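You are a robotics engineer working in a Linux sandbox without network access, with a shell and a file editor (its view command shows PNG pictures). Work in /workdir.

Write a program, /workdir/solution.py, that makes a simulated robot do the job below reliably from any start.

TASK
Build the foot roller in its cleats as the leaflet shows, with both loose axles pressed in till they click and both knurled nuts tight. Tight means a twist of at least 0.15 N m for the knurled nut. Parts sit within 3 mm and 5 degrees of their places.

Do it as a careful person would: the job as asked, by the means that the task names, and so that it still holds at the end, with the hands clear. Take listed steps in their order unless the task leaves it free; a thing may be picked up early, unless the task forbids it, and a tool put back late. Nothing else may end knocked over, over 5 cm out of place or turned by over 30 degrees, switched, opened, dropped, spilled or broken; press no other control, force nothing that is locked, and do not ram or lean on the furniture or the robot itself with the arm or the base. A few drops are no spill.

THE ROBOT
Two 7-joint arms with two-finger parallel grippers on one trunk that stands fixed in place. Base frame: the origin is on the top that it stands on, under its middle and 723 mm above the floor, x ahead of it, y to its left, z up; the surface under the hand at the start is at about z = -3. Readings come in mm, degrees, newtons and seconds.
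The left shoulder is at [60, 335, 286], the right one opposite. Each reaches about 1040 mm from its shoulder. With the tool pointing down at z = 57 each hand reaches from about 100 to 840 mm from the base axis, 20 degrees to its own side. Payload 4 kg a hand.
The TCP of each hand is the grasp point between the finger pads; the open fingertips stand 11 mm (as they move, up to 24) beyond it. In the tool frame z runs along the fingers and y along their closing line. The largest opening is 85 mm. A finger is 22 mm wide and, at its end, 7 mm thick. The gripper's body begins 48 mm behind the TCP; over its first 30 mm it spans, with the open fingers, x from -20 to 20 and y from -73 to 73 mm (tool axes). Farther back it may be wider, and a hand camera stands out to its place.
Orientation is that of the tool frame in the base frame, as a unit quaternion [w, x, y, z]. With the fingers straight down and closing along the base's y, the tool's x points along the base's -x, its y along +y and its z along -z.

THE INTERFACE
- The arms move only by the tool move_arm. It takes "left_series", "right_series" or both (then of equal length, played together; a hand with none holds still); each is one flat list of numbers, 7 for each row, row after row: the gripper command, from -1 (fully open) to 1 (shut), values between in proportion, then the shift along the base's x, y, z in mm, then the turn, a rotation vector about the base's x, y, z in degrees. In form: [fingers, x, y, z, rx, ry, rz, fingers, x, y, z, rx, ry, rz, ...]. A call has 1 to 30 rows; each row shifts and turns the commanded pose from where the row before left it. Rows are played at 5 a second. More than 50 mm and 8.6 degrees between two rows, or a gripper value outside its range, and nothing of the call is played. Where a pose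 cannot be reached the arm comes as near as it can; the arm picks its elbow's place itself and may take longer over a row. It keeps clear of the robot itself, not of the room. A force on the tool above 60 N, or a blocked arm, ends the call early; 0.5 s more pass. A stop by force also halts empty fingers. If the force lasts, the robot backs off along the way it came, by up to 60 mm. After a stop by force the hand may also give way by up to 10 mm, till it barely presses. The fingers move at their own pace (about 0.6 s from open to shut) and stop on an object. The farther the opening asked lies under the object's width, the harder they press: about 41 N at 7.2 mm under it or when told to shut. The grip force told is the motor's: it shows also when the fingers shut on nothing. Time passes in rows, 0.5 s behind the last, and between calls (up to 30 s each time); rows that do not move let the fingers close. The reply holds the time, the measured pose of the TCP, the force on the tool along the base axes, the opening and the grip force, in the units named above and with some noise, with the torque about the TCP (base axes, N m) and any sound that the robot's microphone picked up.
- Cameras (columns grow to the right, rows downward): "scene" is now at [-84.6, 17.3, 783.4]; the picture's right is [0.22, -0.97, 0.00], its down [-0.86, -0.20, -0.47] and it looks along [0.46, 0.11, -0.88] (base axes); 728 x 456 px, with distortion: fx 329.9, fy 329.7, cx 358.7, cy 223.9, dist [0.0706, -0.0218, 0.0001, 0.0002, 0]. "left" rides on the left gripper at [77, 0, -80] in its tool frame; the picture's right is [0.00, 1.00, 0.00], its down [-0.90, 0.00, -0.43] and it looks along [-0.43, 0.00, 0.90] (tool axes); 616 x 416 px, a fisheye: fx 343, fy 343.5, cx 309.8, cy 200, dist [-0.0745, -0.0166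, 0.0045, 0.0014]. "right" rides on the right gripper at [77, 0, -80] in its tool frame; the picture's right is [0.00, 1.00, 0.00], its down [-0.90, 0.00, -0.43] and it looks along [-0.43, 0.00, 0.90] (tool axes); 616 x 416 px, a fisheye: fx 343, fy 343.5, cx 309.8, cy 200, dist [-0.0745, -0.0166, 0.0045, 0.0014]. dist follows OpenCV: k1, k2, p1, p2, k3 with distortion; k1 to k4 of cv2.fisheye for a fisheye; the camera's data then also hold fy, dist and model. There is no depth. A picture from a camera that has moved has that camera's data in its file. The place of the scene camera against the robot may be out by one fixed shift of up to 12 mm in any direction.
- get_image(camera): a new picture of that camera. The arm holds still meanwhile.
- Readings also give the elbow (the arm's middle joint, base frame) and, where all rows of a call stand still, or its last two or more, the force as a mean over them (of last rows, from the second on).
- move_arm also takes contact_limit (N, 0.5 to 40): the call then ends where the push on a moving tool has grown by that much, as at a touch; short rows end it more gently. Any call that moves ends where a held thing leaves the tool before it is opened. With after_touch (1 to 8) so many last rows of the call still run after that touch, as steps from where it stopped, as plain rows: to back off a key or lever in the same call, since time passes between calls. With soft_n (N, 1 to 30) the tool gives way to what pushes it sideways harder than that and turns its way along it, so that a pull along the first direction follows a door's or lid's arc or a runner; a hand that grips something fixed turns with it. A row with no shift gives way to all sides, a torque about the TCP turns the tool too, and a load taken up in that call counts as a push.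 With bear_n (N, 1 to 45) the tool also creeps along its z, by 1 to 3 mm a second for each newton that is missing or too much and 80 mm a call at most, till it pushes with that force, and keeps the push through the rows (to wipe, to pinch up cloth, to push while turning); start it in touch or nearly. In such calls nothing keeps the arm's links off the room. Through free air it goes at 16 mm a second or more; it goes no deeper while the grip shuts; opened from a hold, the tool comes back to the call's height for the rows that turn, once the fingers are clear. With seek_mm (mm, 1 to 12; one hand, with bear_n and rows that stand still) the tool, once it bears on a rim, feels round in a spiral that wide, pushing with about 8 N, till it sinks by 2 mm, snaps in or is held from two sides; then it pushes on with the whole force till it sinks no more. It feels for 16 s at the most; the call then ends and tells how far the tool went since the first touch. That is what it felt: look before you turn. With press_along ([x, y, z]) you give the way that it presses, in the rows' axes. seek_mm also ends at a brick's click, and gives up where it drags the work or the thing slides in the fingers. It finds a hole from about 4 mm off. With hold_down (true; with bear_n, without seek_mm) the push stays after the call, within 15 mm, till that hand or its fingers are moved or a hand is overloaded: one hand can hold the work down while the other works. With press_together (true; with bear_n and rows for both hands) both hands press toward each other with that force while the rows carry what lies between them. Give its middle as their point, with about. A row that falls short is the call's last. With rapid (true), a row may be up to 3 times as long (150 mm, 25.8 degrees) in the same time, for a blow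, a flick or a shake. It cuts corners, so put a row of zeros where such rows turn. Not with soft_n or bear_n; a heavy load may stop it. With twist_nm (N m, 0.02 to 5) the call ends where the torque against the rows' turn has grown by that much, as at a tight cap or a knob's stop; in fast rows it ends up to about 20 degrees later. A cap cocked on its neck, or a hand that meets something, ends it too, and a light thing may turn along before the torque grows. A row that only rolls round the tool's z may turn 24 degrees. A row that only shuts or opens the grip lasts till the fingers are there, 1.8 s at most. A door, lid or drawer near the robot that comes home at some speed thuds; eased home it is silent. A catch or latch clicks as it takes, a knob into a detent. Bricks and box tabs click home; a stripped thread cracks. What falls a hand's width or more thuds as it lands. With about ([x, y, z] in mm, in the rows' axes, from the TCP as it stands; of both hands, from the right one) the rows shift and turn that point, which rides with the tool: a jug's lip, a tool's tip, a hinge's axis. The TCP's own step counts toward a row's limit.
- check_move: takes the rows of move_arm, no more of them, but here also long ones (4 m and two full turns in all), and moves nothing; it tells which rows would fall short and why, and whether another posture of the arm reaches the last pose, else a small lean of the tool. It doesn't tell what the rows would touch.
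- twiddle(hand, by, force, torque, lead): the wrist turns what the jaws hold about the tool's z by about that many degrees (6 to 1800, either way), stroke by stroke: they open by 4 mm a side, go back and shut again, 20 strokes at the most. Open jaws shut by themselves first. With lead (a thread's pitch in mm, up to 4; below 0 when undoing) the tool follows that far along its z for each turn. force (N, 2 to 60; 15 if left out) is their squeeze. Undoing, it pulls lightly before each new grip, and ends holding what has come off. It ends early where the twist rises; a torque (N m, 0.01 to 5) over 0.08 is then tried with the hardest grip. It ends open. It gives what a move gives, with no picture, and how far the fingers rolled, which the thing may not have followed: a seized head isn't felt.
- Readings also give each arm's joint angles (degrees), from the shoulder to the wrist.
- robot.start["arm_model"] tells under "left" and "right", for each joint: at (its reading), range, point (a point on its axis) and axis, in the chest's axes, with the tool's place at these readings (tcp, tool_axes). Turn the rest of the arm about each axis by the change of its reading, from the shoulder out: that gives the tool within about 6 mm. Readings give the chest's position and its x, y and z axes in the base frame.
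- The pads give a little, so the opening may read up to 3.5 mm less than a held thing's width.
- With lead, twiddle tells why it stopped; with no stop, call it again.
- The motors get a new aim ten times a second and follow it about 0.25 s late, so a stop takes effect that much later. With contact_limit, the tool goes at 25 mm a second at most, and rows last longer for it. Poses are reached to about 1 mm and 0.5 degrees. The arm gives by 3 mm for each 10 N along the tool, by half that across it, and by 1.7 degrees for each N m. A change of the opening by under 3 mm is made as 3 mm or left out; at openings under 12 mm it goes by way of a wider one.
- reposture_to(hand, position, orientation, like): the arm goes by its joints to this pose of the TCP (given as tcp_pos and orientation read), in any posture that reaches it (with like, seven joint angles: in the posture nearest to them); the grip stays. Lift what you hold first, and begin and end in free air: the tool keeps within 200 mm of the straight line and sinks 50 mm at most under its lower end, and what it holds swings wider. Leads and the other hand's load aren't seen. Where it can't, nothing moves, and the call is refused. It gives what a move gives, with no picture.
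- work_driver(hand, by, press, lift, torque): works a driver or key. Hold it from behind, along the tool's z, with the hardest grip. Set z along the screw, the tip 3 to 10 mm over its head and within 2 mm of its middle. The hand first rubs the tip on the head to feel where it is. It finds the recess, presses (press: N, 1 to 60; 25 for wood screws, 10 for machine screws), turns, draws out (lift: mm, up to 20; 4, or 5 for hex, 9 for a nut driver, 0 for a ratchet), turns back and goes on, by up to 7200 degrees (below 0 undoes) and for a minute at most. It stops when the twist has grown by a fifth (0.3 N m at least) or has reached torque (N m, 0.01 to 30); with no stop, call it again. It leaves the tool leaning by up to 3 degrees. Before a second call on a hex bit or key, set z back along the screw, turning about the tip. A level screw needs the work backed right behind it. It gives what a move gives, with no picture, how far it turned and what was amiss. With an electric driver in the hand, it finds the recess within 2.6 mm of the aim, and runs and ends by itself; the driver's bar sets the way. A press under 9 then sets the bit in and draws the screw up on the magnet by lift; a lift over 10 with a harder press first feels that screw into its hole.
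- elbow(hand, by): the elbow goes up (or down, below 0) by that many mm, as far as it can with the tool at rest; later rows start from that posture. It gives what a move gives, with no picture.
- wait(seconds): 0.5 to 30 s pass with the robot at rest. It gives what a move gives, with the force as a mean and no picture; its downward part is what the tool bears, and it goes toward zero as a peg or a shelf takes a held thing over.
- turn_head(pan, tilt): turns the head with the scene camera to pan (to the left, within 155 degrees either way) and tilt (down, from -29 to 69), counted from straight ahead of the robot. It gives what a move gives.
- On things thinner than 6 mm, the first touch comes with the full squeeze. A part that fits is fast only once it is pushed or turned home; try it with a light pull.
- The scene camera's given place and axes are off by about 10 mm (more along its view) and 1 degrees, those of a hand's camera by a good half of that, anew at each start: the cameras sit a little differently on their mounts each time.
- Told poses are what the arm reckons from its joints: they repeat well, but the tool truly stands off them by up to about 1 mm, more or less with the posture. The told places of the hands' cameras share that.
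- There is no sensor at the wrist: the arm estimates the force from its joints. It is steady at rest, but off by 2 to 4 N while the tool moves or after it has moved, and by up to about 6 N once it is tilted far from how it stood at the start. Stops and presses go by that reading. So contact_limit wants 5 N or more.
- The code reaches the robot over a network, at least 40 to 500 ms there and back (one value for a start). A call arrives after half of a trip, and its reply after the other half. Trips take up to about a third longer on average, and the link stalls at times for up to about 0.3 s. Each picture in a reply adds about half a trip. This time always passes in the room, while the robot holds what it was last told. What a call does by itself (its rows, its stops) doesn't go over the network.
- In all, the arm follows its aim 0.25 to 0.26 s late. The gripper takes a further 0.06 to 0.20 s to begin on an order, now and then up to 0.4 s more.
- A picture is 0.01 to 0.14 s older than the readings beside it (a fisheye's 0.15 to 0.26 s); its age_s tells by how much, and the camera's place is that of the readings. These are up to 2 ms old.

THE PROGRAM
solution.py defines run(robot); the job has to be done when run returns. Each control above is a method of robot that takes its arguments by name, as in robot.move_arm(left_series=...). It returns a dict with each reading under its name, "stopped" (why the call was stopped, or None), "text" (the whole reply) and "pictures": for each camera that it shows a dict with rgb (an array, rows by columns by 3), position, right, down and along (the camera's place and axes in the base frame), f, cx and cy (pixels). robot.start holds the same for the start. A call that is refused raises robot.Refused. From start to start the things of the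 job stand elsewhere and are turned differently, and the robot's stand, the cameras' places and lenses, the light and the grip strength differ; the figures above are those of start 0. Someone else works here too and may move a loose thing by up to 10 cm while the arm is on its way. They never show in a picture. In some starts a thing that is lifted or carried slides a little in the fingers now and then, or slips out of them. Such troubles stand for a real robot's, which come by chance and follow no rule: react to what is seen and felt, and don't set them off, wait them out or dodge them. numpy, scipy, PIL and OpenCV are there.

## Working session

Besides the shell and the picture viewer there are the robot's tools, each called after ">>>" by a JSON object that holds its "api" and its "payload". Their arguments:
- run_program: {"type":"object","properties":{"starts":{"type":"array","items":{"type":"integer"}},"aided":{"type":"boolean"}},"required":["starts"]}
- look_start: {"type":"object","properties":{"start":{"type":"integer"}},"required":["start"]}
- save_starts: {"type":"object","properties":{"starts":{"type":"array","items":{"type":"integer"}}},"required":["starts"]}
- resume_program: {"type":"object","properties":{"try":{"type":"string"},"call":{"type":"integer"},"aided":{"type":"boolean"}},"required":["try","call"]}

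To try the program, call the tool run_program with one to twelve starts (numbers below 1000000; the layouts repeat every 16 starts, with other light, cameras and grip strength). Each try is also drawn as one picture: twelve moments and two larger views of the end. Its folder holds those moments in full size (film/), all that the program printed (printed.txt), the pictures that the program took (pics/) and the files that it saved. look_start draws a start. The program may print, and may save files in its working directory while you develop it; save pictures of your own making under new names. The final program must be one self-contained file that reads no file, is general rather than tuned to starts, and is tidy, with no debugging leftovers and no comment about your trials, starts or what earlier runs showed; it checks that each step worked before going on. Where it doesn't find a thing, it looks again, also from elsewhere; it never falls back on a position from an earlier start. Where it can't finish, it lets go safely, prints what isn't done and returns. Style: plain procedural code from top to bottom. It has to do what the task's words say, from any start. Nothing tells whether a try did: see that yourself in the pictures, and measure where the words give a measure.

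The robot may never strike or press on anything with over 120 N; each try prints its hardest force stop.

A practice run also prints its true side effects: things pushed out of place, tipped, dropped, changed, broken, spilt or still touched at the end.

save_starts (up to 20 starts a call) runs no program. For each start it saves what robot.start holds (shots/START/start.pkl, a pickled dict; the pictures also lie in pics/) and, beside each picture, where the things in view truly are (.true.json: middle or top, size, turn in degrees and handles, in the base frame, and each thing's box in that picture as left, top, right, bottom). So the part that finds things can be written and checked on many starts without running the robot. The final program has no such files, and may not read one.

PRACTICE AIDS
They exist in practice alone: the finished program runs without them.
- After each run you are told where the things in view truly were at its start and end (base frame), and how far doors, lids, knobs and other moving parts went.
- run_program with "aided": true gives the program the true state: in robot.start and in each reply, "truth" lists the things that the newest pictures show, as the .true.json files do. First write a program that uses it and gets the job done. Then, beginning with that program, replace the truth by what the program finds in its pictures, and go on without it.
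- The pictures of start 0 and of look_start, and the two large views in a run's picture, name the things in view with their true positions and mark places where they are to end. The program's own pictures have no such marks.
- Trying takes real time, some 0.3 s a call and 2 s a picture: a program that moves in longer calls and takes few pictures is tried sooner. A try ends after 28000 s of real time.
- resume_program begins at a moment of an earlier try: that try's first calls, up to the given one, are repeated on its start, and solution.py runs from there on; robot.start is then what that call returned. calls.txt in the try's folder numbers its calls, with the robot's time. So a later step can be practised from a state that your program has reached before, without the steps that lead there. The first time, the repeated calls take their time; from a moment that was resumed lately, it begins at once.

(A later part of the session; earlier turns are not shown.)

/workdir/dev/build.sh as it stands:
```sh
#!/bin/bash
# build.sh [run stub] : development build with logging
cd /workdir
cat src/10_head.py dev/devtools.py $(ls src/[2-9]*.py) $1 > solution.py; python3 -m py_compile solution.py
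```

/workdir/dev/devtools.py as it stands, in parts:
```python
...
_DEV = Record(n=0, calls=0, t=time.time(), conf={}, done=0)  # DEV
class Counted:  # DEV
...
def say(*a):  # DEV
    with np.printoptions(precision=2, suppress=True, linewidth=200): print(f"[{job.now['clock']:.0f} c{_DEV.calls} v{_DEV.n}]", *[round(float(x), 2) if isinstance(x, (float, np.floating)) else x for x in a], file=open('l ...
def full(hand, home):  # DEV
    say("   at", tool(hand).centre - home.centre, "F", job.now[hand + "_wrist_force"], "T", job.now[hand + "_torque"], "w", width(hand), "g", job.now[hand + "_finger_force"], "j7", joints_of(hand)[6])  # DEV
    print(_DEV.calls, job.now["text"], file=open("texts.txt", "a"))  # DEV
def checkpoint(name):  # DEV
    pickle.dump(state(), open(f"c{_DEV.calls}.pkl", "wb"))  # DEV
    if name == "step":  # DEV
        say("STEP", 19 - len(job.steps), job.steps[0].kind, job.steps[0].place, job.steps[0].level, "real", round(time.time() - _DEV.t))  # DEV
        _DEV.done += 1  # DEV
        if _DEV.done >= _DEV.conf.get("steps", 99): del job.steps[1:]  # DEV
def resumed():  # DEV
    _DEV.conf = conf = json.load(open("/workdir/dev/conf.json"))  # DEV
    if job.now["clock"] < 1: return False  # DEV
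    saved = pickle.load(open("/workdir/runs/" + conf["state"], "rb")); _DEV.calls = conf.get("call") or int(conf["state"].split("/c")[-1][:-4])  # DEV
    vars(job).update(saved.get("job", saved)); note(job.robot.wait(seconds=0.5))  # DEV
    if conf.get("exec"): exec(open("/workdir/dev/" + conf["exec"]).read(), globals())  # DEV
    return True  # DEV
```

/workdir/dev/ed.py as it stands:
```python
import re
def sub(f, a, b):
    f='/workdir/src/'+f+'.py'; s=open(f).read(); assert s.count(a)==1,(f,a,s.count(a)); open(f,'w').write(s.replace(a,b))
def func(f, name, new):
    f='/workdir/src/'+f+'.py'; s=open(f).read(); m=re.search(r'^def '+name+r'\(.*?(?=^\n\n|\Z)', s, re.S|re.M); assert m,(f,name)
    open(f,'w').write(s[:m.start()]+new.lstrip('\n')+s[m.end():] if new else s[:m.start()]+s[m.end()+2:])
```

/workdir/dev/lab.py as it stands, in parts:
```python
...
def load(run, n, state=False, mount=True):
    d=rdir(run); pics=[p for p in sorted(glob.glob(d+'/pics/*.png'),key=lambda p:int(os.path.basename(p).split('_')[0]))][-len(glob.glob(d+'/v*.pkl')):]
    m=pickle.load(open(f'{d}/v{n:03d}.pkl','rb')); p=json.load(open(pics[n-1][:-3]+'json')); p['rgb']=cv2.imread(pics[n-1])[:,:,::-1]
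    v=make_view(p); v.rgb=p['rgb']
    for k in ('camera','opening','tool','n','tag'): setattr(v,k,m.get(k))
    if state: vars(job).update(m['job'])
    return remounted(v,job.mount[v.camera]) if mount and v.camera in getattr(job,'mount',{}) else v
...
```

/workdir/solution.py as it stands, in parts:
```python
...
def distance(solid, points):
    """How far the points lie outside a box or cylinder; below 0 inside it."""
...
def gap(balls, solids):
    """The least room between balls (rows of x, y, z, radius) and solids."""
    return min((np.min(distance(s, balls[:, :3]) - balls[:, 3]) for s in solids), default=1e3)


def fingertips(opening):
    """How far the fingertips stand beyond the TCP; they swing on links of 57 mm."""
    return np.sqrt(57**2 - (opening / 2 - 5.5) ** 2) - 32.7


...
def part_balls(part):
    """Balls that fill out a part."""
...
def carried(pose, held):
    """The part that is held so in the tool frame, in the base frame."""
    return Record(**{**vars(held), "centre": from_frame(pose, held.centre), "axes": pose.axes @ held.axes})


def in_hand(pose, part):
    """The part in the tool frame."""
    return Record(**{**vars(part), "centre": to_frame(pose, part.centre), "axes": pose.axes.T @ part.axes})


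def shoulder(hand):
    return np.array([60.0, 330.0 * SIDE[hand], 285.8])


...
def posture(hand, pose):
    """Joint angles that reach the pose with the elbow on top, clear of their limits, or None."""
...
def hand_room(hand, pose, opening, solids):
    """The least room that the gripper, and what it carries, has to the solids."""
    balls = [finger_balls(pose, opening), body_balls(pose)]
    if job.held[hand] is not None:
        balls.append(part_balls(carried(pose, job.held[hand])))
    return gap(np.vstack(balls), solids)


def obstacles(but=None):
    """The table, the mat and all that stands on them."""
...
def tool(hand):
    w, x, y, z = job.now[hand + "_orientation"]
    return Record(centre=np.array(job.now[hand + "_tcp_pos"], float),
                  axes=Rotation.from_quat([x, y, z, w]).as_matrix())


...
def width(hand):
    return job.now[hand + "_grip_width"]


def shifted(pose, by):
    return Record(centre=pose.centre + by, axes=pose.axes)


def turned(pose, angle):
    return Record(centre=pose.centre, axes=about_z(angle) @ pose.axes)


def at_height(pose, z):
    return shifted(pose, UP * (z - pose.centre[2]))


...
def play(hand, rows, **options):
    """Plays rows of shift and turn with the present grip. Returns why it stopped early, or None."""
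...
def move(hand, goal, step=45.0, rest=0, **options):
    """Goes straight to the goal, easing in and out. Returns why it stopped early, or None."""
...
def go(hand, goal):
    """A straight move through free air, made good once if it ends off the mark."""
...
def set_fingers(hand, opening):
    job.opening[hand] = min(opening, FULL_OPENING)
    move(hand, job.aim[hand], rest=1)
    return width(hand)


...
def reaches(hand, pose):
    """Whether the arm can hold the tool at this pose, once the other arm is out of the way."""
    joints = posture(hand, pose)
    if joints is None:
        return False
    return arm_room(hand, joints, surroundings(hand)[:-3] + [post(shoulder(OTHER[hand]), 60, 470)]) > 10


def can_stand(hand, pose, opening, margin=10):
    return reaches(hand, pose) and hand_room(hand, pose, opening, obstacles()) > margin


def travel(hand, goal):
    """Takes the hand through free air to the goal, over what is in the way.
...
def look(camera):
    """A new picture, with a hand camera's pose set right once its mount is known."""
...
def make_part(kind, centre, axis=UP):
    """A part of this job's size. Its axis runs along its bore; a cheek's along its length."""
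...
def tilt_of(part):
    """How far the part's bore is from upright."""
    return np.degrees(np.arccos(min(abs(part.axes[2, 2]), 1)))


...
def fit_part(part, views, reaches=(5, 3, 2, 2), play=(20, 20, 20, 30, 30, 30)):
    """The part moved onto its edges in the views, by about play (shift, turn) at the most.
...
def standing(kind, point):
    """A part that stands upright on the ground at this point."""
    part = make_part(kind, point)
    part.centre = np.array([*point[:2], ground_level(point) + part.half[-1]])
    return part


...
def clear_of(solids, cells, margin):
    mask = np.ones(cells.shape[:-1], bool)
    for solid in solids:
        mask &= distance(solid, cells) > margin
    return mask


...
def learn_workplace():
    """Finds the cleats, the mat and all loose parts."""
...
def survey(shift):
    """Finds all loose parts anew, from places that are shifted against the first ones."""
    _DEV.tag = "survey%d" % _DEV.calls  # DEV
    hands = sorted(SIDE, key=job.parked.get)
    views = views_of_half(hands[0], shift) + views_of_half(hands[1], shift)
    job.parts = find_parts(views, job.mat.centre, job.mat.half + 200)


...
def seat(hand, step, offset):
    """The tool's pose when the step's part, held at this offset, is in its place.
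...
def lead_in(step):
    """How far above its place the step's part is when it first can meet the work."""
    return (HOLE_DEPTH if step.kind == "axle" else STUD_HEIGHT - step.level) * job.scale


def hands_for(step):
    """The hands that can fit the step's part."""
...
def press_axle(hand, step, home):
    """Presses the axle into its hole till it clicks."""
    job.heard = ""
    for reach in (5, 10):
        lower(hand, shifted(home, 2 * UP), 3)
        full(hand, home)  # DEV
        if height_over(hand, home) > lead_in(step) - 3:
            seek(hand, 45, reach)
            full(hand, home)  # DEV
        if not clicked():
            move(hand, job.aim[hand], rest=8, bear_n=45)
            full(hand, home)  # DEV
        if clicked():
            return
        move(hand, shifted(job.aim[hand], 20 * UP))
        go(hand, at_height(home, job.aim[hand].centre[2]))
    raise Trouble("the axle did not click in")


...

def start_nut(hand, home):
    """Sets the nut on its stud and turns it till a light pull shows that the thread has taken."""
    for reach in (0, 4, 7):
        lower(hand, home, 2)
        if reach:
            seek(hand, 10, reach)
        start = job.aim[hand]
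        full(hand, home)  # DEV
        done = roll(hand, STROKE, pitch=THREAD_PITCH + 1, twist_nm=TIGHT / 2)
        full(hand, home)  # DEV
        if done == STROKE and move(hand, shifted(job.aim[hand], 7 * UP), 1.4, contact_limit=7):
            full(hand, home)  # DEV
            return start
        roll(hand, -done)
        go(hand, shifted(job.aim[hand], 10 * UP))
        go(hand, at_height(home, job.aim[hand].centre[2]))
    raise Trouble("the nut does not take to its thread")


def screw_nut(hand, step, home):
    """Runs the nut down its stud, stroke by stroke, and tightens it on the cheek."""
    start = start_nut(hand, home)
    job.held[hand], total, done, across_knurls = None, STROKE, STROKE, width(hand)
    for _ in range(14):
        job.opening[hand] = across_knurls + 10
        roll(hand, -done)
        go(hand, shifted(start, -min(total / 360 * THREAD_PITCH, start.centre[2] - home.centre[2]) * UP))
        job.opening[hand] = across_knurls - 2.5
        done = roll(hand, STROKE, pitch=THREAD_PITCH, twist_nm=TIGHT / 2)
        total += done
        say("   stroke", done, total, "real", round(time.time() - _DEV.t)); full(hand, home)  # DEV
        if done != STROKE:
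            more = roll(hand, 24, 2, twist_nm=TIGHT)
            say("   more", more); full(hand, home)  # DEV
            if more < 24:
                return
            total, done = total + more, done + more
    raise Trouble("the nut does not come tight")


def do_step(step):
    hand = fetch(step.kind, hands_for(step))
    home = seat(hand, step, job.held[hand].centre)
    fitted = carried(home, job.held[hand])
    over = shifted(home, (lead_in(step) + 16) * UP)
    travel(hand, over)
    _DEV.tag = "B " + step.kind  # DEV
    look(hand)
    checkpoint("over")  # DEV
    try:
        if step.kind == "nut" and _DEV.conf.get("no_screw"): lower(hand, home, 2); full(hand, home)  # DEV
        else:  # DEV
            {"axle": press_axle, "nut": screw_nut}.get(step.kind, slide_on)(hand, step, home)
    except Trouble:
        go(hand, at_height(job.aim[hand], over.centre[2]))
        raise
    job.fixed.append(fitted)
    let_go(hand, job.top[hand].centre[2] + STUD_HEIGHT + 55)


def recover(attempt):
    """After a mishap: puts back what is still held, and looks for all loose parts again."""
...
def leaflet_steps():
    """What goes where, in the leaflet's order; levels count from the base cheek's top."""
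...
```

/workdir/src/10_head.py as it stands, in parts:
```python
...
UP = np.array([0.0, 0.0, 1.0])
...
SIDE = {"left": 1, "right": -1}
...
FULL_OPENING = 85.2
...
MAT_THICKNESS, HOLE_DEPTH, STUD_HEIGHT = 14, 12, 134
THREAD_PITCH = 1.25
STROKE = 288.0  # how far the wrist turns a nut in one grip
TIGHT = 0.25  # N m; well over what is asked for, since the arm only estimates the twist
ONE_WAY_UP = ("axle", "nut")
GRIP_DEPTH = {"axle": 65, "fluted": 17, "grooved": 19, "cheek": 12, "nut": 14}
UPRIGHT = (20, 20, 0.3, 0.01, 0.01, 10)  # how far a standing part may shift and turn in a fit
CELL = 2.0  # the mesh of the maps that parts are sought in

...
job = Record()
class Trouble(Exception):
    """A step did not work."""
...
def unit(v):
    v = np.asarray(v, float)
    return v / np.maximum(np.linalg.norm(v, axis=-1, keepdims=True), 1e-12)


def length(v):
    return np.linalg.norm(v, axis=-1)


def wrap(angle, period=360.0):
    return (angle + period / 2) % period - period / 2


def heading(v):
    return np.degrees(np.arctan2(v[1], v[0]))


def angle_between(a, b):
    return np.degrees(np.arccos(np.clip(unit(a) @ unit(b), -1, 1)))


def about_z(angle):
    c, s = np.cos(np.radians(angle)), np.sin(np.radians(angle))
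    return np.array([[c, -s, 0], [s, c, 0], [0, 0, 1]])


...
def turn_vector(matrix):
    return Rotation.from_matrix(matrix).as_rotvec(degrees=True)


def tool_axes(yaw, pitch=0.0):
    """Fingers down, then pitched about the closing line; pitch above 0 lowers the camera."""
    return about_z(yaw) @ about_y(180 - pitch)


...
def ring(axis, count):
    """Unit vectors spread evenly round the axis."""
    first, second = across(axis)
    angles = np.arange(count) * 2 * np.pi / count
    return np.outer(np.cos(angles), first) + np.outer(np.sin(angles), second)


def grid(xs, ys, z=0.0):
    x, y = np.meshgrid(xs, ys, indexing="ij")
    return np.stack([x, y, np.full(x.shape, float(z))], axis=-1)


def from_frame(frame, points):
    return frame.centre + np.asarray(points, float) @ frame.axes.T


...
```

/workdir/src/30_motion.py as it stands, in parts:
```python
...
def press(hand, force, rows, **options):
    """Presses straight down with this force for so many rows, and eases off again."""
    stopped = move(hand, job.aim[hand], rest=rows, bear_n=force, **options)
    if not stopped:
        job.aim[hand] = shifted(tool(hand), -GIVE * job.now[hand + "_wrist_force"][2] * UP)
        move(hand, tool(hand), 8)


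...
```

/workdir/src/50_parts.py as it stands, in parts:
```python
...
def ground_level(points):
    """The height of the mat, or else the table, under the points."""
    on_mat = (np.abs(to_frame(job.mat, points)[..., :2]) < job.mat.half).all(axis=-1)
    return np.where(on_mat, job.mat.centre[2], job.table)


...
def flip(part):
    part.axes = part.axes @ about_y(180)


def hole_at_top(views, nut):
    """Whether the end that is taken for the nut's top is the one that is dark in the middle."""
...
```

View /workdir/v/a.png

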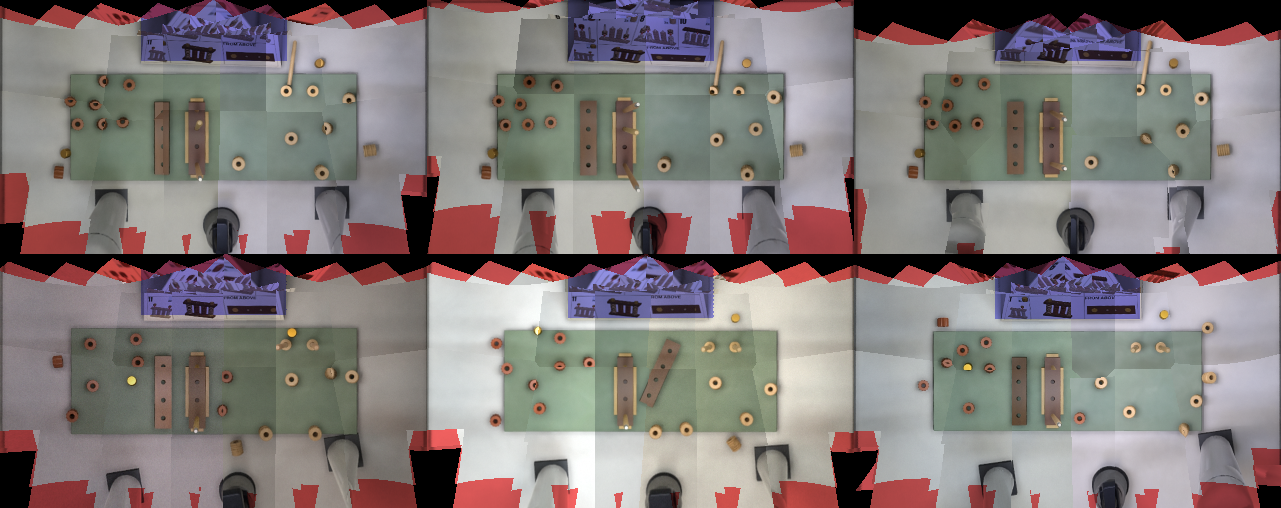

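```bash
cd /workdir && cat > src/60_grasp.py <<'E'


# ------------------------------------------------------------------ planning a grip

def grip_pose(part, axes, offset):
    """The tool's pose that has the part's middle at this offset from the TCP."""
    return Record(centre=part.centre - axes @ offset, axes=axes)


def top_offset(part):
    """Where the middle of an upright part lies in the tool frame when it is held for fitting."""
    return UP * (fingertips(2 * part.half[-2]) - GRIP_DEPTH[part.kind] + part.half[-1])


def has_failed(hand, pose):
    return any(grip.hand == hand and length(grip.pose.centre - pose.centre) < 20
               and length(turn_vector(grip.pose.axes.T @ pose.axes)) < 20 for grip in job.failed)


def make_grip(hand, part, axes, offset, breadth):
    """A grip that is come down on from above. Its room is below 0 if that cannot be."""
    pose, closing = grip_pose(part, axes, offset), axes[:, 1]
    way_up = unit(UP - closing[2] * closing) * (90 if part.kind == "axle" and tilt_of(part) < 45 else 55)
    grip = Record(hand=hand, pose=pose, over=shifted(pose, way_up), offset=offset, breadth=breadth,
                  opening=breadth + 14, room=-1.0)
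    if reaches(hand, pose) and can_stand(hand, grip.over, grip.opening) and not has_failed(hand, pose):
        grip.room = min(hand_room(hand, shifted(pose, share * way_up), grip.opening, obstacles(part))
                        for share in (0, 0.5))
    return grip


def top_grip(hands, part):
    """The best grip from which one of the hands can fit the part as it stands, or None."""
    home = tool_axes(job.mat.yaw + 180)
    if part.kind == "cheek":
        choices = [part.axes @ tool_axes(yaw) for yaw in (0, 180)]
    elif tilt_of(part) < 8 and (part.axes[2, 2] > 0 or part.kind not in ONE_WAY_UP):
        choices = [about_z(turn) @ home for turn in range(-180, 180, 15)]
    else:
        return None
    grips = [make_grip(hand, part, axes, top_offset(part), 2 * part.half[-2])
             for hand in hands for axes in choices]
    return max((grip for grip in grips if grip.room > 1), default=None,
               key=lambda grip: (min(grip.room, 6) - length(turn_vector(grip.pose.axes.T @ home)) / 45
                                 - 3 * job.parked[grip.hand]))


def deepest_grip(hand, part, yaw, pitches, depths, breadth):
    """The deepest grip in which the fingertips end less than these depths under the part's middle.

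    Of the two pitches and depths, the first are for taking the part, the second for setting it down.
    """
    tips, pitches_rad = fingertips(breadth), np.radians(pitches)
    for ahead in np.arange(tips - 17, tips - 2.5, 1.5):
        for aside in (0, 2, -2, 4, -4) + (6, -6, 8, -8) * (part.kind == "axle"):
            lowest = ((tips - ahead) * np.cos(pitches_rad) + 11 * np.abs(np.sin(pitches_rad))
                      - aside * np.sin(pitches_rad))
            if (lowest < depths).all():
                grip = make_grip(hand, part, tool_axes(yaw, pitches[0]), np.array([aside, 0, ahead]), breadth)
                if grip.room > 1.5:
                    return Record(**vars(grip), then=pitches[1])
    return None


def turning_grips(hand, part, upright):
    """Grips by which the hand can put the part down upright, or else on its side; easiest first.

    The part turns about the closing line as the tool goes from the grip's pitch to its "then".
    """
    radius, half = part.half
    axis = part.axes[:, 2]
    yaws = job.mat.yaw + np.arange(0, 360, 30) if tilt_of(part) < 8 else heading(axis) + np.array([0, 180])
    ways = []
    for yaw in yaws:
        for down in [-axis] if part.kind in ONE_WAY_UP else [axis, -axis]:
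            along = heading([-down[2], down @ about_z(yaw)[:, 0]])
            for goal in [0] if upright else [-90, 90]:
                ways += [(yaw, pitch, wrap(pitch - along + goal), 2 * radius) for pitch in range(-65, 50, 5)]
        if not upright and tilt_of(part) > 80 and part.kind != "axle":
            ways += [(yaw + 90, pitch, pitch, 2 * half) for pitch in range(-60, 50, 15)]
    ways = [way for way in ways if -66 < way[2] < 48]
    ways.sort(key=lambda way: max(abs(way[1]), abs(way[2])) + abs(wrap(way[0] - 180)) / 30)
    depths = (part.centre[2] - job.table - 0.5, (half if upright else radius) - 0.5)
    for yaw, pitch, then, breadth in ways:
        if reaches(hand, grip_pose(part, tool_axes(yaw, pitch), 12 * UP)):
            grip = deepest_grip(hand, part, yaw, (pitch, then), depths, breadth)
            if grip is not None:
                yield grip


def free_spots(part, upright):
    """Places on the mat with room round them, those on the part's way to the cleats first.

    An axle stands only in a socket.
    """
    others = [other for other in job.parts if other is not part]
    if part.kind == "axle" and upright:
        return [socket.centre - socket.half[1] * UP for socket in job.sockets
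                if clear_of(others, socket.centre, 3)]
    deep, wide = job.mat.half - max(40, part.half[1] + 5)
    spots = from_frame(job.mat, grid(np.arange(-deep, deep, 30), np.arange(-wide, wide, 30))).reshape(-1, 3)
    room = np.min([distance(solid, spots + 8 * UP) for solid in job.fixed + job.sockets + others], axis=0)
    cost = length(spots - part.centre) + 0.8 * length(spots - job.base.centre) - 6 * np.minimum(room, 70)
    return [spots[i] for i in np.argsort(cost) if room[i] > 34]


def landing(grip, part, upright, hands):
    """The grip at which to set the part down, so that one of the hands can take it further."""
    held = in_hand(grip.pose, part)
    start = posture(grip.hand, grip.pose)
    for spot in free_spots(part, upright)[:60]:
        options = []
        for yaw in job.mat.yaw + np.arange(0, 360, 30):
            axes = tool_axes(yaw, grip.then)
            put = carried(Record(centre=spot, axes=axes), held)
            put.centre = spot + UP * put.half[int(upright)]
            joints = posture(grip.hand, grip_pose(put, axes, grip.offset))
            if joints is not None:
                options.append((np.abs(joints - start) @ [1, 1, 1, 1, 1, 1, 0.5], axes, put))
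        from_above = grip_pose(standing(part.kind, spot), tool_axes(job.mat.yaw + 180), top_offset(part))
        beside = [solid for solid in obstacles(part) if distance(solid, spot) > 1][1:]
        for _, axes, put in sorted(options, key=lambda option: option[0]):
            release = make_grip(grip.hand, put, axes, grip.offset, grip.breadth)
            if (release.room > 0 and gap(part_balls(put), beside) > 9
                    and any(reaches(hand, from_above) and reaches(hand, shifted(from_above, 90 * UP))
                            for hand in hands)):
                return release
    return None


def plan_shift(part, hands):
    """A grip and a landing that bring the part nearer to standing ready for one of the hands."""
    if part.kind == "cheek":
        return None
    for upright in (True, False):
        for hand in sorted(SIDE, key=lambda hand: length(part.centre - shoulder(hand)) + 200 * job.parked[hand]):
            for grip in islice(turning_grips(hand, part, upright), 4):
                release = landing(grip, part, upright, hands)
                if release is not None:
                    return grip, release
    return None


# ------------------------------------------------------------------ taking a part

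def look_closely(grip, part):
    """Goes to just above the grip. Returns the part as the hand's camera has it from there."""
    job.opening[grip.hand] = grip.opening
    travel(grip.hand, grip.over)
    set_fingers(grip.hand, grip.opening)
    _DEV.tag = "hover " + part.kind  # DEV
    view = look(grip.hand)
    upright = tilt_of(part) < 8
    seen = fit_part(part, [view], (4, 3, 2, 1.5), UPRIGHT if upright else (5, 5, 0.05, 0.3, 0.3, 5))
    say("   hover", grip.hand, part.kind, seen.centre, "moved", seen.centre - part.centre, "match", seen.match, "grow", getattr(seen, "grow", 0), "grip", heading(grip.pose.axes[:, 0]), angle_between(grip.pose.axes[:, 0], UP) - 90, grip.offset, grip.room)  # DEV
    if seen.match < 0.3:
        raise Trouble(f"the {part.kind} is not where it was")
    if upright and part.kind == "nut" and hole_at_top([view], seen):
        flip(seen)
    return seen


def take(grip, part):
    """Grips the part and lifts it. False if a close look shows that it lies the other way round."""
    hand = grip.hand
    job.failed.append(grip)
    seen = look_closely(grip, part)
    if seen.axes[:, 2] @ part.axes[:, 2] < 0:
        flip(part)
        return False
    turn = about_z(turn_vector(seen.axes @ part.axes.T)[2] if part.kind == "cheek" or tilt_of(part) > 8 else 0)
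    pose = Record(centre=seen.centre + turn @ (grip.pose.centre - part.centre), axes=turn @ grip.pose.axes)
    way_up = unit(grip.over.centre - grip.pose.centre)
    go(hand, shifted(pose, grip.over.centre - grip.pose.centre - 20 * way_up))
    short = 0
    if move(hand, pose, contact_limit=9):
        short = (tool(hand).centre - pose.centre) @ way_up
        go(hand, shifted(pose, (short + 1.5) * way_up))
    if short > 2.5 or abs(set_fingers(hand, 0) - grip.breadth) > 4.5:
        set_fingers(hand, grip.opening)
        go(hand, shifted(pose, grip.over.centre - grip.pose.centre))
        raise Trouble(f"the fingers did not get the {part.kind}")
    held = in_hand(tool(hand), seen)
    say("   held", held.centre, "width", width(hand), grip.breadth, job.now[hand + "_wrist_force"], job.now[hand + "_finger_force"])  # DEV
    held.centre[1] = 0
    held.source = Record(hand=hand, pose=job.aim[hand], over=shifted(job.aim[hand], 55 * UP))
    job.held[hand] = held
    job.parts = [other for other in job.parts if other is not part]
    job.failed.pop()
    _DEV.tag = "A " + part.kind  # DEV
    look(hand)  # DEV
    go(hand, held.source.over)
    return True


def lower(hand, goal, step=4.0):
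    """Feels the way down to the goal with a part. Returns how far above it something is met."""
    stopped = move(hand, goal, step, contact_limit=8)
    if job.held[hand] is None or width(hand) < 6:
        raise Trouble("the part has slipped out of the fingers")
    return tool(hand).centre[2] - goal.centre[2] if stopped else 0.0


def seek(hand, force, reach):
    """Feels round for the hole or peg under the held part, and pushes the part on with this force."""
    press(hand, force, 4, seek_mm=reach, press_along=[0, 0, -1])


def let_go(hand, z):
    """Opens the fingers and draws them straight up to the height z."""
    if job.opening[hand] == 0:
        set_fingers(hand, width(hand) + 14)
    job.held[hand] = None
    go(hand, at_height(job.aim[hand], z))


def set_down(release):
    """Sets what the hand holds down, on the ground or into its socket, and lets go of it."""
    hand, held = release.hand, job.held[release.hand]
    job.failed.append(release)
    travel(hand, release.over)
    job.failed.pop()
    upright = tilt_of(carried(release.pose, held)) < 8
    short = lower(hand, shifted(release.pose, 0.7 * UP))
    for reach in (5, 10):
        if held.kind == "axle" and upright and short > 15:
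            seek(hand, 10, reach)
            short = tool(hand).centre[2] - release.pose.centre[2]
            say("   socket", tool(hand).centre - release.pose.centre)  # DEV
    part = carried(tool(hand), held)
    if upright and part.kind != "cheek":
        part = standing(part.kind, part.centre)
    job.parts.append(part)
    let_go(hand, part.centre[2] + part.half[-1] * upright + 60)


def fetch(kind, hands):
    """Gets a part of this kind into one of the hands, held from above. Returns that hand."""
    for _ in range(7):
        parts = sorted((part for part in job.parts if part.kind == kind),
                       key=lambda part: length(part.centre - job.base.centre))
        ready = ((part, top_grip(hands, part)) for part in parts)
        part, grip = next((pair for pair in ready if pair[1] is not None), (None, None))
        if grip is not None:
            if take(grip, part):
                return grip.hand
            continue
        movable = ((part, plan_shift(part, hands)) for part in parts)
        part, plan = next((pair for pair in movable if pair[1] is not None), (None, None))
        if plan is not None:
            say("   shift", part.kind, "tilt", tilt_of(part), "to", plan[1].pose.centre, plan[0].then)  # DEV
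            if take(plan[0], part):
                set_down(plan[1])
        elif job.failed:
            job.failed.clear()
        else:
            break
    raise Trouble(f"no {kind} is to be had")
E
python3 - <<'E'
exec(open('/workdir/dev/ed.py').read())
sub('70_build','''            move(hand, job.aim[hand], rest=8, bear_n=45)
''','''            press(hand, 45, 8)
''')
func('70_build','roll','''
def roll(hand, angle, sink=0.0, **options):
    """Rolls the hand clockwise while it sinks by so much. Returns how far it got."""
    start, count = job.aim[hand], int(abs(angle) / 24.01) + 1
    way = np.array([0, 0, -sink, 0, 0, -angle])
    if play(hand, [way / count] * count, **options):
        job.aim[hand] = tool(hand)
        rolled = heading(start.axes[:, 0]) - heading(tool(hand).axes[:, 0])
        return angle / 2 + wrap(rolled - angle / 2)
    job.aim[hand] = turned(shifted(start, way[:3]), -angle)
    return angle
''')
func('70_build','start_nut','''
def twist(hand):
    return job.now[hand + "_torque"][2]


def tighten(hand, opening):
    """Twists the nut by small steps with the hardest grip, then opens. Returns the twist that it bore."""
    set_fingers(hand, 0)
    before = twist(hand)
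    for _ in range(14):
        roll(hand, 0.7)
        say("      twist", twist(hand) - before)  # DEV
        if twist(hand) - before > 2 * TIGHT:
            break
    loaded = twist(hand)
    set_fingers(hand, opening)
    say("      borne", loaded - twist(hand))  # DEV
    return loaded - twist(hand)
''')
func('70_build','screw_nut','''
def screw_nut(hand, step, home):
    """Runs the nut down its stud, stroke by stroke, and tightens it on the cheek.

    A nut that binds within its first turns is cocked: that stroke is undone.
    """
    height = min(lower(hand, home, 2), lead_in(step))
    full(hand, home)  # DEV
    knurls, advance = width(hand), 0.0
    for stroke in range(14):
        angle = roll(hand, STROKE, 1.3 if stroke else 2.3, twist_nm=0.2)
        say("   stroke", angle, advance, "real", round(time.time() - _DEV.t)); full(hand, home)  # DEV
        if angle != STROKE and advance < 3:
            roll(hand, -angle)
            continue
        advance += angle / 360 * THREAD_PITCH
        if angle == STROKE:
            set_fingers(hand, knurls + 11)
        elif tighten(hand, knurls + 11) > TIGHT:
            return
        roll(hand, -angle)
        move(hand, shifted(home, max(height - advance, 0) * UP))
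        if set_fingers(hand, knurls - 5) < knurls - 3.5:
            job.held[hand] = None
            raise Trouble("the nut has fallen off its stud")
    set_fingers(hand, 0)
    raise Trouble("the nut does not take to its thread")
''')
func('70_build','do_step','''
def do_step(step):
    hand = fetch(step.kind, hands_for(step))
    home = seat(hand, step, job.held[hand].centre)
    fitted = carried(home, job.held[hand])
    over = shifted(home, (lead_in(step) + 16) * UP)
    travel(hand, over)
    _DEV.tag = "B " + step.kind  # DEV
    look(hand)  # DEV
    checkpoint("over")  # DEV
    fit = {"axle": press_axle, "nut": screw_nut}.get(step.kind, slide_on)
    if step.kind == "nut" and _DEV.conf.get("no_screw"): fit = lambda *a: (lower(hand, home, 2), full(hand, home))  # DEV
    try:
        fit(hand, step, home)
    except Trouble:
        go(hand, at_height(job.aim[hand], over.centre[2]))
        raise
    job.fixed.append(fitted)
    job.steps.remove(step)
    let_go(hand, job.top[hand].centre[2] + STUD_HEIGHT + 55)
''')
func('70_build','run','''
def build():
    """Works through the steps. After a mishap it looks round again and takes the step anew."""
    while job.steps:
        checkpoint("step")  # DEV
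        job.failed = []
        for attempt in range(ATTEMPTS):
            try:
                if attempt:
                    recover(attempt - 1)
                do_step(job.steps[0])
                break
            except (Trouble, job.robot.Refused) as trouble:
                print(f"Mishap: {trouble}")
                say("TROUBLE", trouble)  # DEV
                checkpoint("trouble")  # DEV
                if attempt == ATTEMPTS - 1 or not job.steps:
                    return


def withdraw():
    """Puts back what is still held, and takes both hands away from the work."""
    for hand in sorted(SIDE, key=job.parked.get):
        for action in (put_back, park):
            try:
                action(hand)
            except (Trouble, job.robot.Refused) as trouble:
                print(f"Mishap: {trouble}")


def run(robot):
    vars(job).clear()
    robot = Counted(robot)  # DEV
    job.robot, job.now = robot, robot.start
    job.aim = {hand: tool(hand) for hand in SIDE}
    job.opening = dict.fromkeys(SIDE, FULL_OPENING)
    job.held, job.parked = dict.fromkeys(SIDE), dict.fromkeys(SIDE, False)
    job.mount, job.top, job.parts, job.sockets = {}, {}, [], []
    job.steps, job.heard = leaflet_steps(), ""
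    if resumed(): return build(), withdraw(), say("DONE", len(job.steps), "left")  # DEV
    try:
        learn_workplace()
    except (Trouble, robot.Refused) as trouble:
        print(f"Nothing is built: {trouble}")
        return
    build()
    withdraw()
    say("DONE", len(job.steps), "left, real", round(time.time() - _DEV.t))  # DEV
    if job.steps:
        print("Not fitted: " + ", ".join(step.kind for step in job.steps))
    else:
        print("The foot roller is built.")
''')
func('70_build','recover','''
def put_back(hand):
    if job.held[hand] is not None and width(hand) > 6:
        set_down(job.held[hand].source)
    job.held[hand] = None


def recover(attempt):
    """After a mishap: puts back what is still held, and looks for all loose parts again."""
    for hand in SIDE:
        put_back(hand)
    survey((0, 50, -50)[attempt % 3])
''')
sub('10_head','''CELL = 2.0''','''ATTEMPTS = 6  # at each step
CELL = 2.0''')
d=open('/workdir/dev/devtools.py').read()
d=d.replace('''_DEV.conf = conf = json.load(open("/workdir/dev/conf.json"))''','''_DEV.conf = conf = _CONF; job.failed = []''')
open('/workdir/dev/devtools.py','w').write(d)
open('/workdir/dev/build.sh','w').write('''#!/bin/bash
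# development build with logging
cd /workdir
(cat src/10_head.py; echo "_CONF = $(cat dev/conf.json)  # DEV"; cat dev/devtools.py $(ls src/[2-9]*.py) $1) > solution.py; python3 -m py_compile solution.py
''')
E
python3 - <<'E'
exec(open('/workdir/dev/lab.py').read())
load('017_start1',72,state=True); job.failed=[]
job.now={'left_joint angles':[12,-3,0,55,0,70,0],'right_joint angles':[12,-3,0,55,0,70,0]}
p=[p for p in job.parts if p.kind=='axle'][0]; print(p.centre,p.axes[:,2])
if p.axes[0,2]<0: flip(p)
t=time.time(); r=plan_shift(p,['left','right']); print(time.time()-t)
def show(r):
    if r is None: return None
    g,l=r; return g.hand,round(heading(g.pose.axes[:,0])),round(angle_between(g.pose.axes[:,0],UP)-90),round(g.then),g.offset,round(g.room,1),l.pose.centre,round(l.room,1)
print(show(r))
rng=np.random.default_rng(0); others=[q for q in job.parts if q is not p]; n=0
while n<14:
    c=from_frame(job.mat,[*(rng.uniform(-1,1,2)*(job.mat.half-[70,70])),6]); c[1]=-abs(c[1]); q=make_part('axle',c,about_z(rng.uniform(0,360))[:,0])
    if gap(part_balls(q),others+job.fixed+job.sockets)<0: continue
    job.parts=others+[q]; n+=1; t=time.time(); r=plan_shift(q,['left','right']); print(c,round(heading(q.axes[:,2])),show(r),round(time.time()-t,1))
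E
```

```text
[ 491.62 -216.65   15.31] [-0.98  0.14  0.13]
0.23020148277282715
None
[ 324.32 -144.56   19.24] 15 ('right', 15, 45, -45, array([ 8. ,  0. , 20.8]), np.float64(2.1), array([ 418.07, -257.11,   90.71]), np.float64(28.4)) 0.3
[ 218.02 -246.13   19.24] -31 ('right', -31, 25, -65, array([ 8. ,  0. , 20.8]), np.float64(2.0), array([ 418.56, -294.01,   83.2 ]), np.float64(25.2)) 1.3
[ 382.36 -246.     19.24] 1 ('right', 1, 0, 0, array([ 4. ,  0. , 20.8]), np.float64(1.8), array([ 329.63, -154.53,   40.03]), np.float64(2.0)) 0.5
[ 361.72 -314.25   19.24] -97 ('right', -97, 45, -45, array([ 8. ,  0. , 20.8]), np.float64(2.1), array([ 407.43, -294.98,   90.71]), np.float64(28.4)) 0.2
[ 236.07 -143.71   19.24] -127 ('right', 53, 5, 5, array([ 4. ,  0. , 20.8]), np.float64(1.7), array([ 242.89, -125.37,   40.3 ]), np.float64(0.7)) 0.0
[321.45 -62.92  19.24] -1 ('right', -1, 45, -45, array([ 8. ,  0. , 20.8]), np.float64(2.1), array([ 418.07, -257.11,   90.71]), np.float64(28.4)) 0.2
[ 389.42 -152.55   19.24] -126 ('left', 54, -45, 45, array([-8. ,  0. , 20.8]), np.float64(2.1), array([ 418.07, -257.11,   90.71]), np.float64(23.8)) 0.3
[334.56 -59.32  19.24] 49 ('right', 49, 45, -45, array([ 8. ,  0. , 20.8]), np.float64(2.1), array([ 418.07, -257.11,   90.71]), np.float64(28.4)) 0.2
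[341.65 -38.35  19.24] 112 ('right', -68, 0, 0, array([ 0. ,  0. , 20.8]), np.float64(2.0), array([335.08, -34.59,  40.03]), np.float64(1.1)) 1.5
[276.99 -72.21  19.24] 116 ('right', 116, 25, -65, array([ 8. ,  0. , 20.8]), np.float64(2.0), array([ 407.94, -252.39,   83.2 ]), np.float64(25.2)) 0.7
[317.28 -95.66  19.24] 141 ('right', 141, 35, -55, array([ 8. ,  0. , 20.8]), np.float64(2.1), array([ 407.93, -253.  ,   87.04]), np.float64(26.5)) 0.3
[ 369.27 -175.64   19.24] -136 ('left', -136, 35, -55, array([ 8. ,  0. , 20.8]), np.float64(2.1), array([ 418.71, -256.02,   87.04]), np.float64(26.6)) 0.2
[ 230.26 -259.86   19.24] -77 ('right', -77, 45, -45, array([ 8. ,  0. , 20.8]), np.float64(2.1), array([ 407.43, -294.98,   90.71]), np.float64(28.4)) 0.2
[ 258.43 -290.94   19.24] 21 ('right', 21, 15, 15, array([ 8. ,  0. , 20.8]), np.float64(2.0), array([ 272.8 , -125.88,   41.39]), np.float64(2.0)) 3.2
```

```bash
cd /workdir && python3 - <<'E'
exec(open('/workdir/dev/ed.py').read())
func('60_grasp','deepest_grip','''
def deepest_grip(hand, part, yaw, pitches, depths, breadth, off_middle):
    """The deepest grip in which the fingertips end less than these depths under the part's middle.

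    Of the two pitches and depths, the first are for taking the part, the second for setting it down.
    """
    tips, slants, axes = fingertips(breadth), np.radians(pitches), tool_axes(yaw, pitches[0])
    for ahead in np.arange(tips - 17, tips - 2.5, 1.5):
        for aside in (0, 2, -2, 4, -4) + (6, -6, 8, -8) * (part.kind == "axle"):
            lowest = (tips - ahead) * np.cos(slants) + 11 * np.abs(np.sin(slants)) - aside * np.sin(slants)
            if (lowest < depths).all():
                offset = np.array([aside, 0, ahead]) - off_middle * part.axes[:, 2] @ axes
                grip = make_grip(hand, part, axes, offset, breadth)
                if grip.room > 1.5:
                    return Record(**vars(grip), then=pitches[1])
    return None
''')
sub('60_grasp','''    depths = (part.centre[2] - job.table - 0.5, (half if upright else radius) - 0.5)
    for yaw, pitch, then, breadth in ways:
        if reaches(hand, grip_pose(part, tool_axes(yaw, pitch), 12 * UP)):
            grip = deepest_grip(hand, part, yaw, (pitch, then), depths, breadth)
            if grip is not None:
                yield grip
''','''    for off_middle in (0, 40, -40) if part.kind == "axle" else (0,):
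        point = part.centre + off_middle * axis
        ground = ground_level(point + 15 * ring(UP, 8)).min()
        depths = (point[2] - ground - 0.5, (half if upright else radius) - 0.5)
        for yaw, pitch, then, breadth in ways:
            if reaches(hand, Record(centre=point + 12 * UP, axes=tool_axes(yaw, pitch))):
                grip = deepest_grip(hand, part, yaw, (pitch, then), depths, breadth, off_middle)
                if grip is not None:
                    yield grip
''')
func('60_grasp','landing','''
def leads_on(part, hands):
    """Whether one of the hands reaches the part if it stands, or any hand can stand it up if it lies."""
    if tilt_of(part) > 45:
        return any(next(turning_grips(hand, part, True), None) for hand in SIDE)
    pose = grip_pose(part, tool_axes(job.mat.yaw + 180), top_offset(part))
    return any(reaches(hand, pose) and reaches(hand, shifted(pose, 90 * UP)) for hand in hands)


def landing(grip, part, upright, hands):
    """The grip at which to set the part down, so that it can be taken further; or None."""
    held = in_hand(grip.pose, part)
    start = posture(grip.hand, grip.pose)
    for spot in free_spots(part, upright)[:40]:
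        options = []
        for yaw in job.mat.yaw + np.arange(0, 360, 30):
            axes = tool_axes(yaw, grip.then)
            put = carried(Record(centre=spot, axes=axes), held)
            put.centre = spot + UP * put.half[int(upright)]
            joints = posture(grip.hand, grip_pose(put, axes, grip.offset))
            if joints is not None:
                options.append((np.abs(joints - start) @ [1, 1, 1, 1, 1, 1, 0.5], axes, put))
        beside = [solid for solid in obstacles(part)[2:] if distance(solid, spot) > 1]
        for _, axes, put in sorted(options, key=lambda option: option[0]):
            release = make_grip(grip.hand, put, axes, grip.offset, grip.breadth)
            if release.room > 0 and gap(part_balls(put), beside) > 9 and leads_on(put, hands):
                return release
    return None
''')
E
cat > dev/t_axle.py <<'E'
exec(open('/workdir/dev/lab.py').read())
load('017_start1',72,state=True); job.failed=[]
job.now={'left_joint angles':[12,-3,0,55,0,70,0],'right_joint angles':[12,-3,0,55,0,70,0]}
p=[p for p in job.parts if p.kind=='axle'][0]
if p.axes[0,2]<0: flip(p)
def show(r):
    if r is None: return None
    g,l=r; return g.hand,round(heading(g.pose.axes[:,0])),round(angle_between(g.pose.axes[:,0],UP)-90),round(g.then),g.offset.round(),float(round(g.room,1)),l.pose.centre.round(),round(heading(l.pose.axes[:,0]))
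t=time.time(); r=plan_shift(p,['left','right']); print(show(r),time.time()-t)
rng=np.random.default_rng(0); others=[q for q in job.parts if q is not p]; n=0
from collections import Counter
for kind in ('axle','nut','grooved'):
  C=Counter(); n=0; T=0
  while n<30:
    c=from_frame(job.mat,[*(rng.uniform(-1,1,2)*(job.mat.half+[-70,-70] if kind=='axle' else job.mat.half+[100,170])),0]); q=make_part(kind,c,about_z(rng.uniform(0,360))[:,0]); q.centre[2]=ground_level(c)+q.half[0]+.01
    if kind=='nut': q=standing('nut',c); flip(q)
    if gap(part_balls(q),obstacles())<-0.1: continue
    job.parts=others+[q]; n+=1; t=time.time(); r=plan_shift(q,['left','right']); T=max(T,time.time()-t); job.parts=others
    k=None if r is None else tilt_of(carried(r[1].pose,in_hand(r[0].pose,q)))<8; C[k]+=1
    if r is None: print(kind,c.round(),round(heading(q.axes[:,2])))
  print(kind,C,T)
E
python3 dev/t_axle.py
```

```text
('right', -8, 0, -7, array([32., -0., 24.]), 1.7, array([ 334., -112.,   39.]), 29) 0.1296830177307129
axle Counter({np.True_: 27, np.False_: 3}) 0.5123989582061768
nut [ 474. -123.   12.] 90
nut [267. 473.  12.] 90
nut [80. -5. 12.] 90
nut [112. 294.  12.] 90
nut Counter({np.False_: 26, None: 4}) 1.0925500392913818
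grooved [82. 84. 17.] 69
grooved Counter({np.True_: 18, np.False_: 11, None: 1}) 2.2415976524353027
```

```bash
cd /workdir && echo '{}' > dev/conf.json && dev/build.sh && python3 -m pyflakes solution.py 2>&1 | head; cat dev/slides.py
```

```text
python3.13: No module named pyflakes
exec(open('dev/lab.py').read())
for d in sorted(glob.glob('runs/'+sys.argv[1]+'*')):
    r=os.path.basename(d); M=metas(r); o=[]
    for a,b in zip(M,M[1:]):
        if a['tag'][:2]=='A ' and b['tag'][:2]=='B ' and a['truth']:
            def near(m):
                t=min(m['truth'],key=lambda t:length(m['tool'].centre+20*m['tool'].axes[:,2]-t['centre'])); return to_frame(m['tool'],t['centre']),t['tilt']
            (pa,ta),(pb,tb)=near(a),near(b)
            if length(pb)<60 and (length(pa-pb)>1.5 or abs(ta-tb)>1): print(r,a['n'],a['tag'],pa.round(1),(pb-pa).round(1),ta,tb)
```

```bash
cd /workdir && cat > dev/names.py <<'E'
# undefined / unused global names
import ast, builtins, sys, symtable
src=open(sys.argv[1]).read(); top=symtable.symtable(src,'s','exec')
defined={s.get_name() for s in top.get_symbols() if s.is_assigned() or s.is_imported()}; used={s.get_name() for s in top.get_symbols() if s.is_referenced()}
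def walk(t):
    for s in t.get_symbols():
        if s.is_global() and s.is_referenced():
            used.add(s.get_name())
            if s.get_name() not in defined and not hasattr(builtins,s.get_name()): print('undefined',s.get_name(),'in',t.get_name())
    for c in t.get_children(): walk(c)
for c in top.get_children(): walk(c)
print('unused:',sorted(defined-used))
for f in ast.parse(src).body:
    if isinstance(f,ast.FunctionDef):
        N=[n for n in ast.walk(f) if isinstance(n,ast.Name)]; L={n.id for n in N if isinstance(n.ctx,ast.Load)}
        u=({n.id for n in N}|{a.arg for a in f.args.args})-L-{'_'}
        if u: print('unused in',f.name,u)
print('long lines:',[i+1 for i,l in enumerate(src.split('\n')) if len(l)>112 and not l.endswith('# DEV')])
E
python3 dev/names.py solution.py
```

```text
unused: ['json', 'os', 'run']
long lines: [1330]
```

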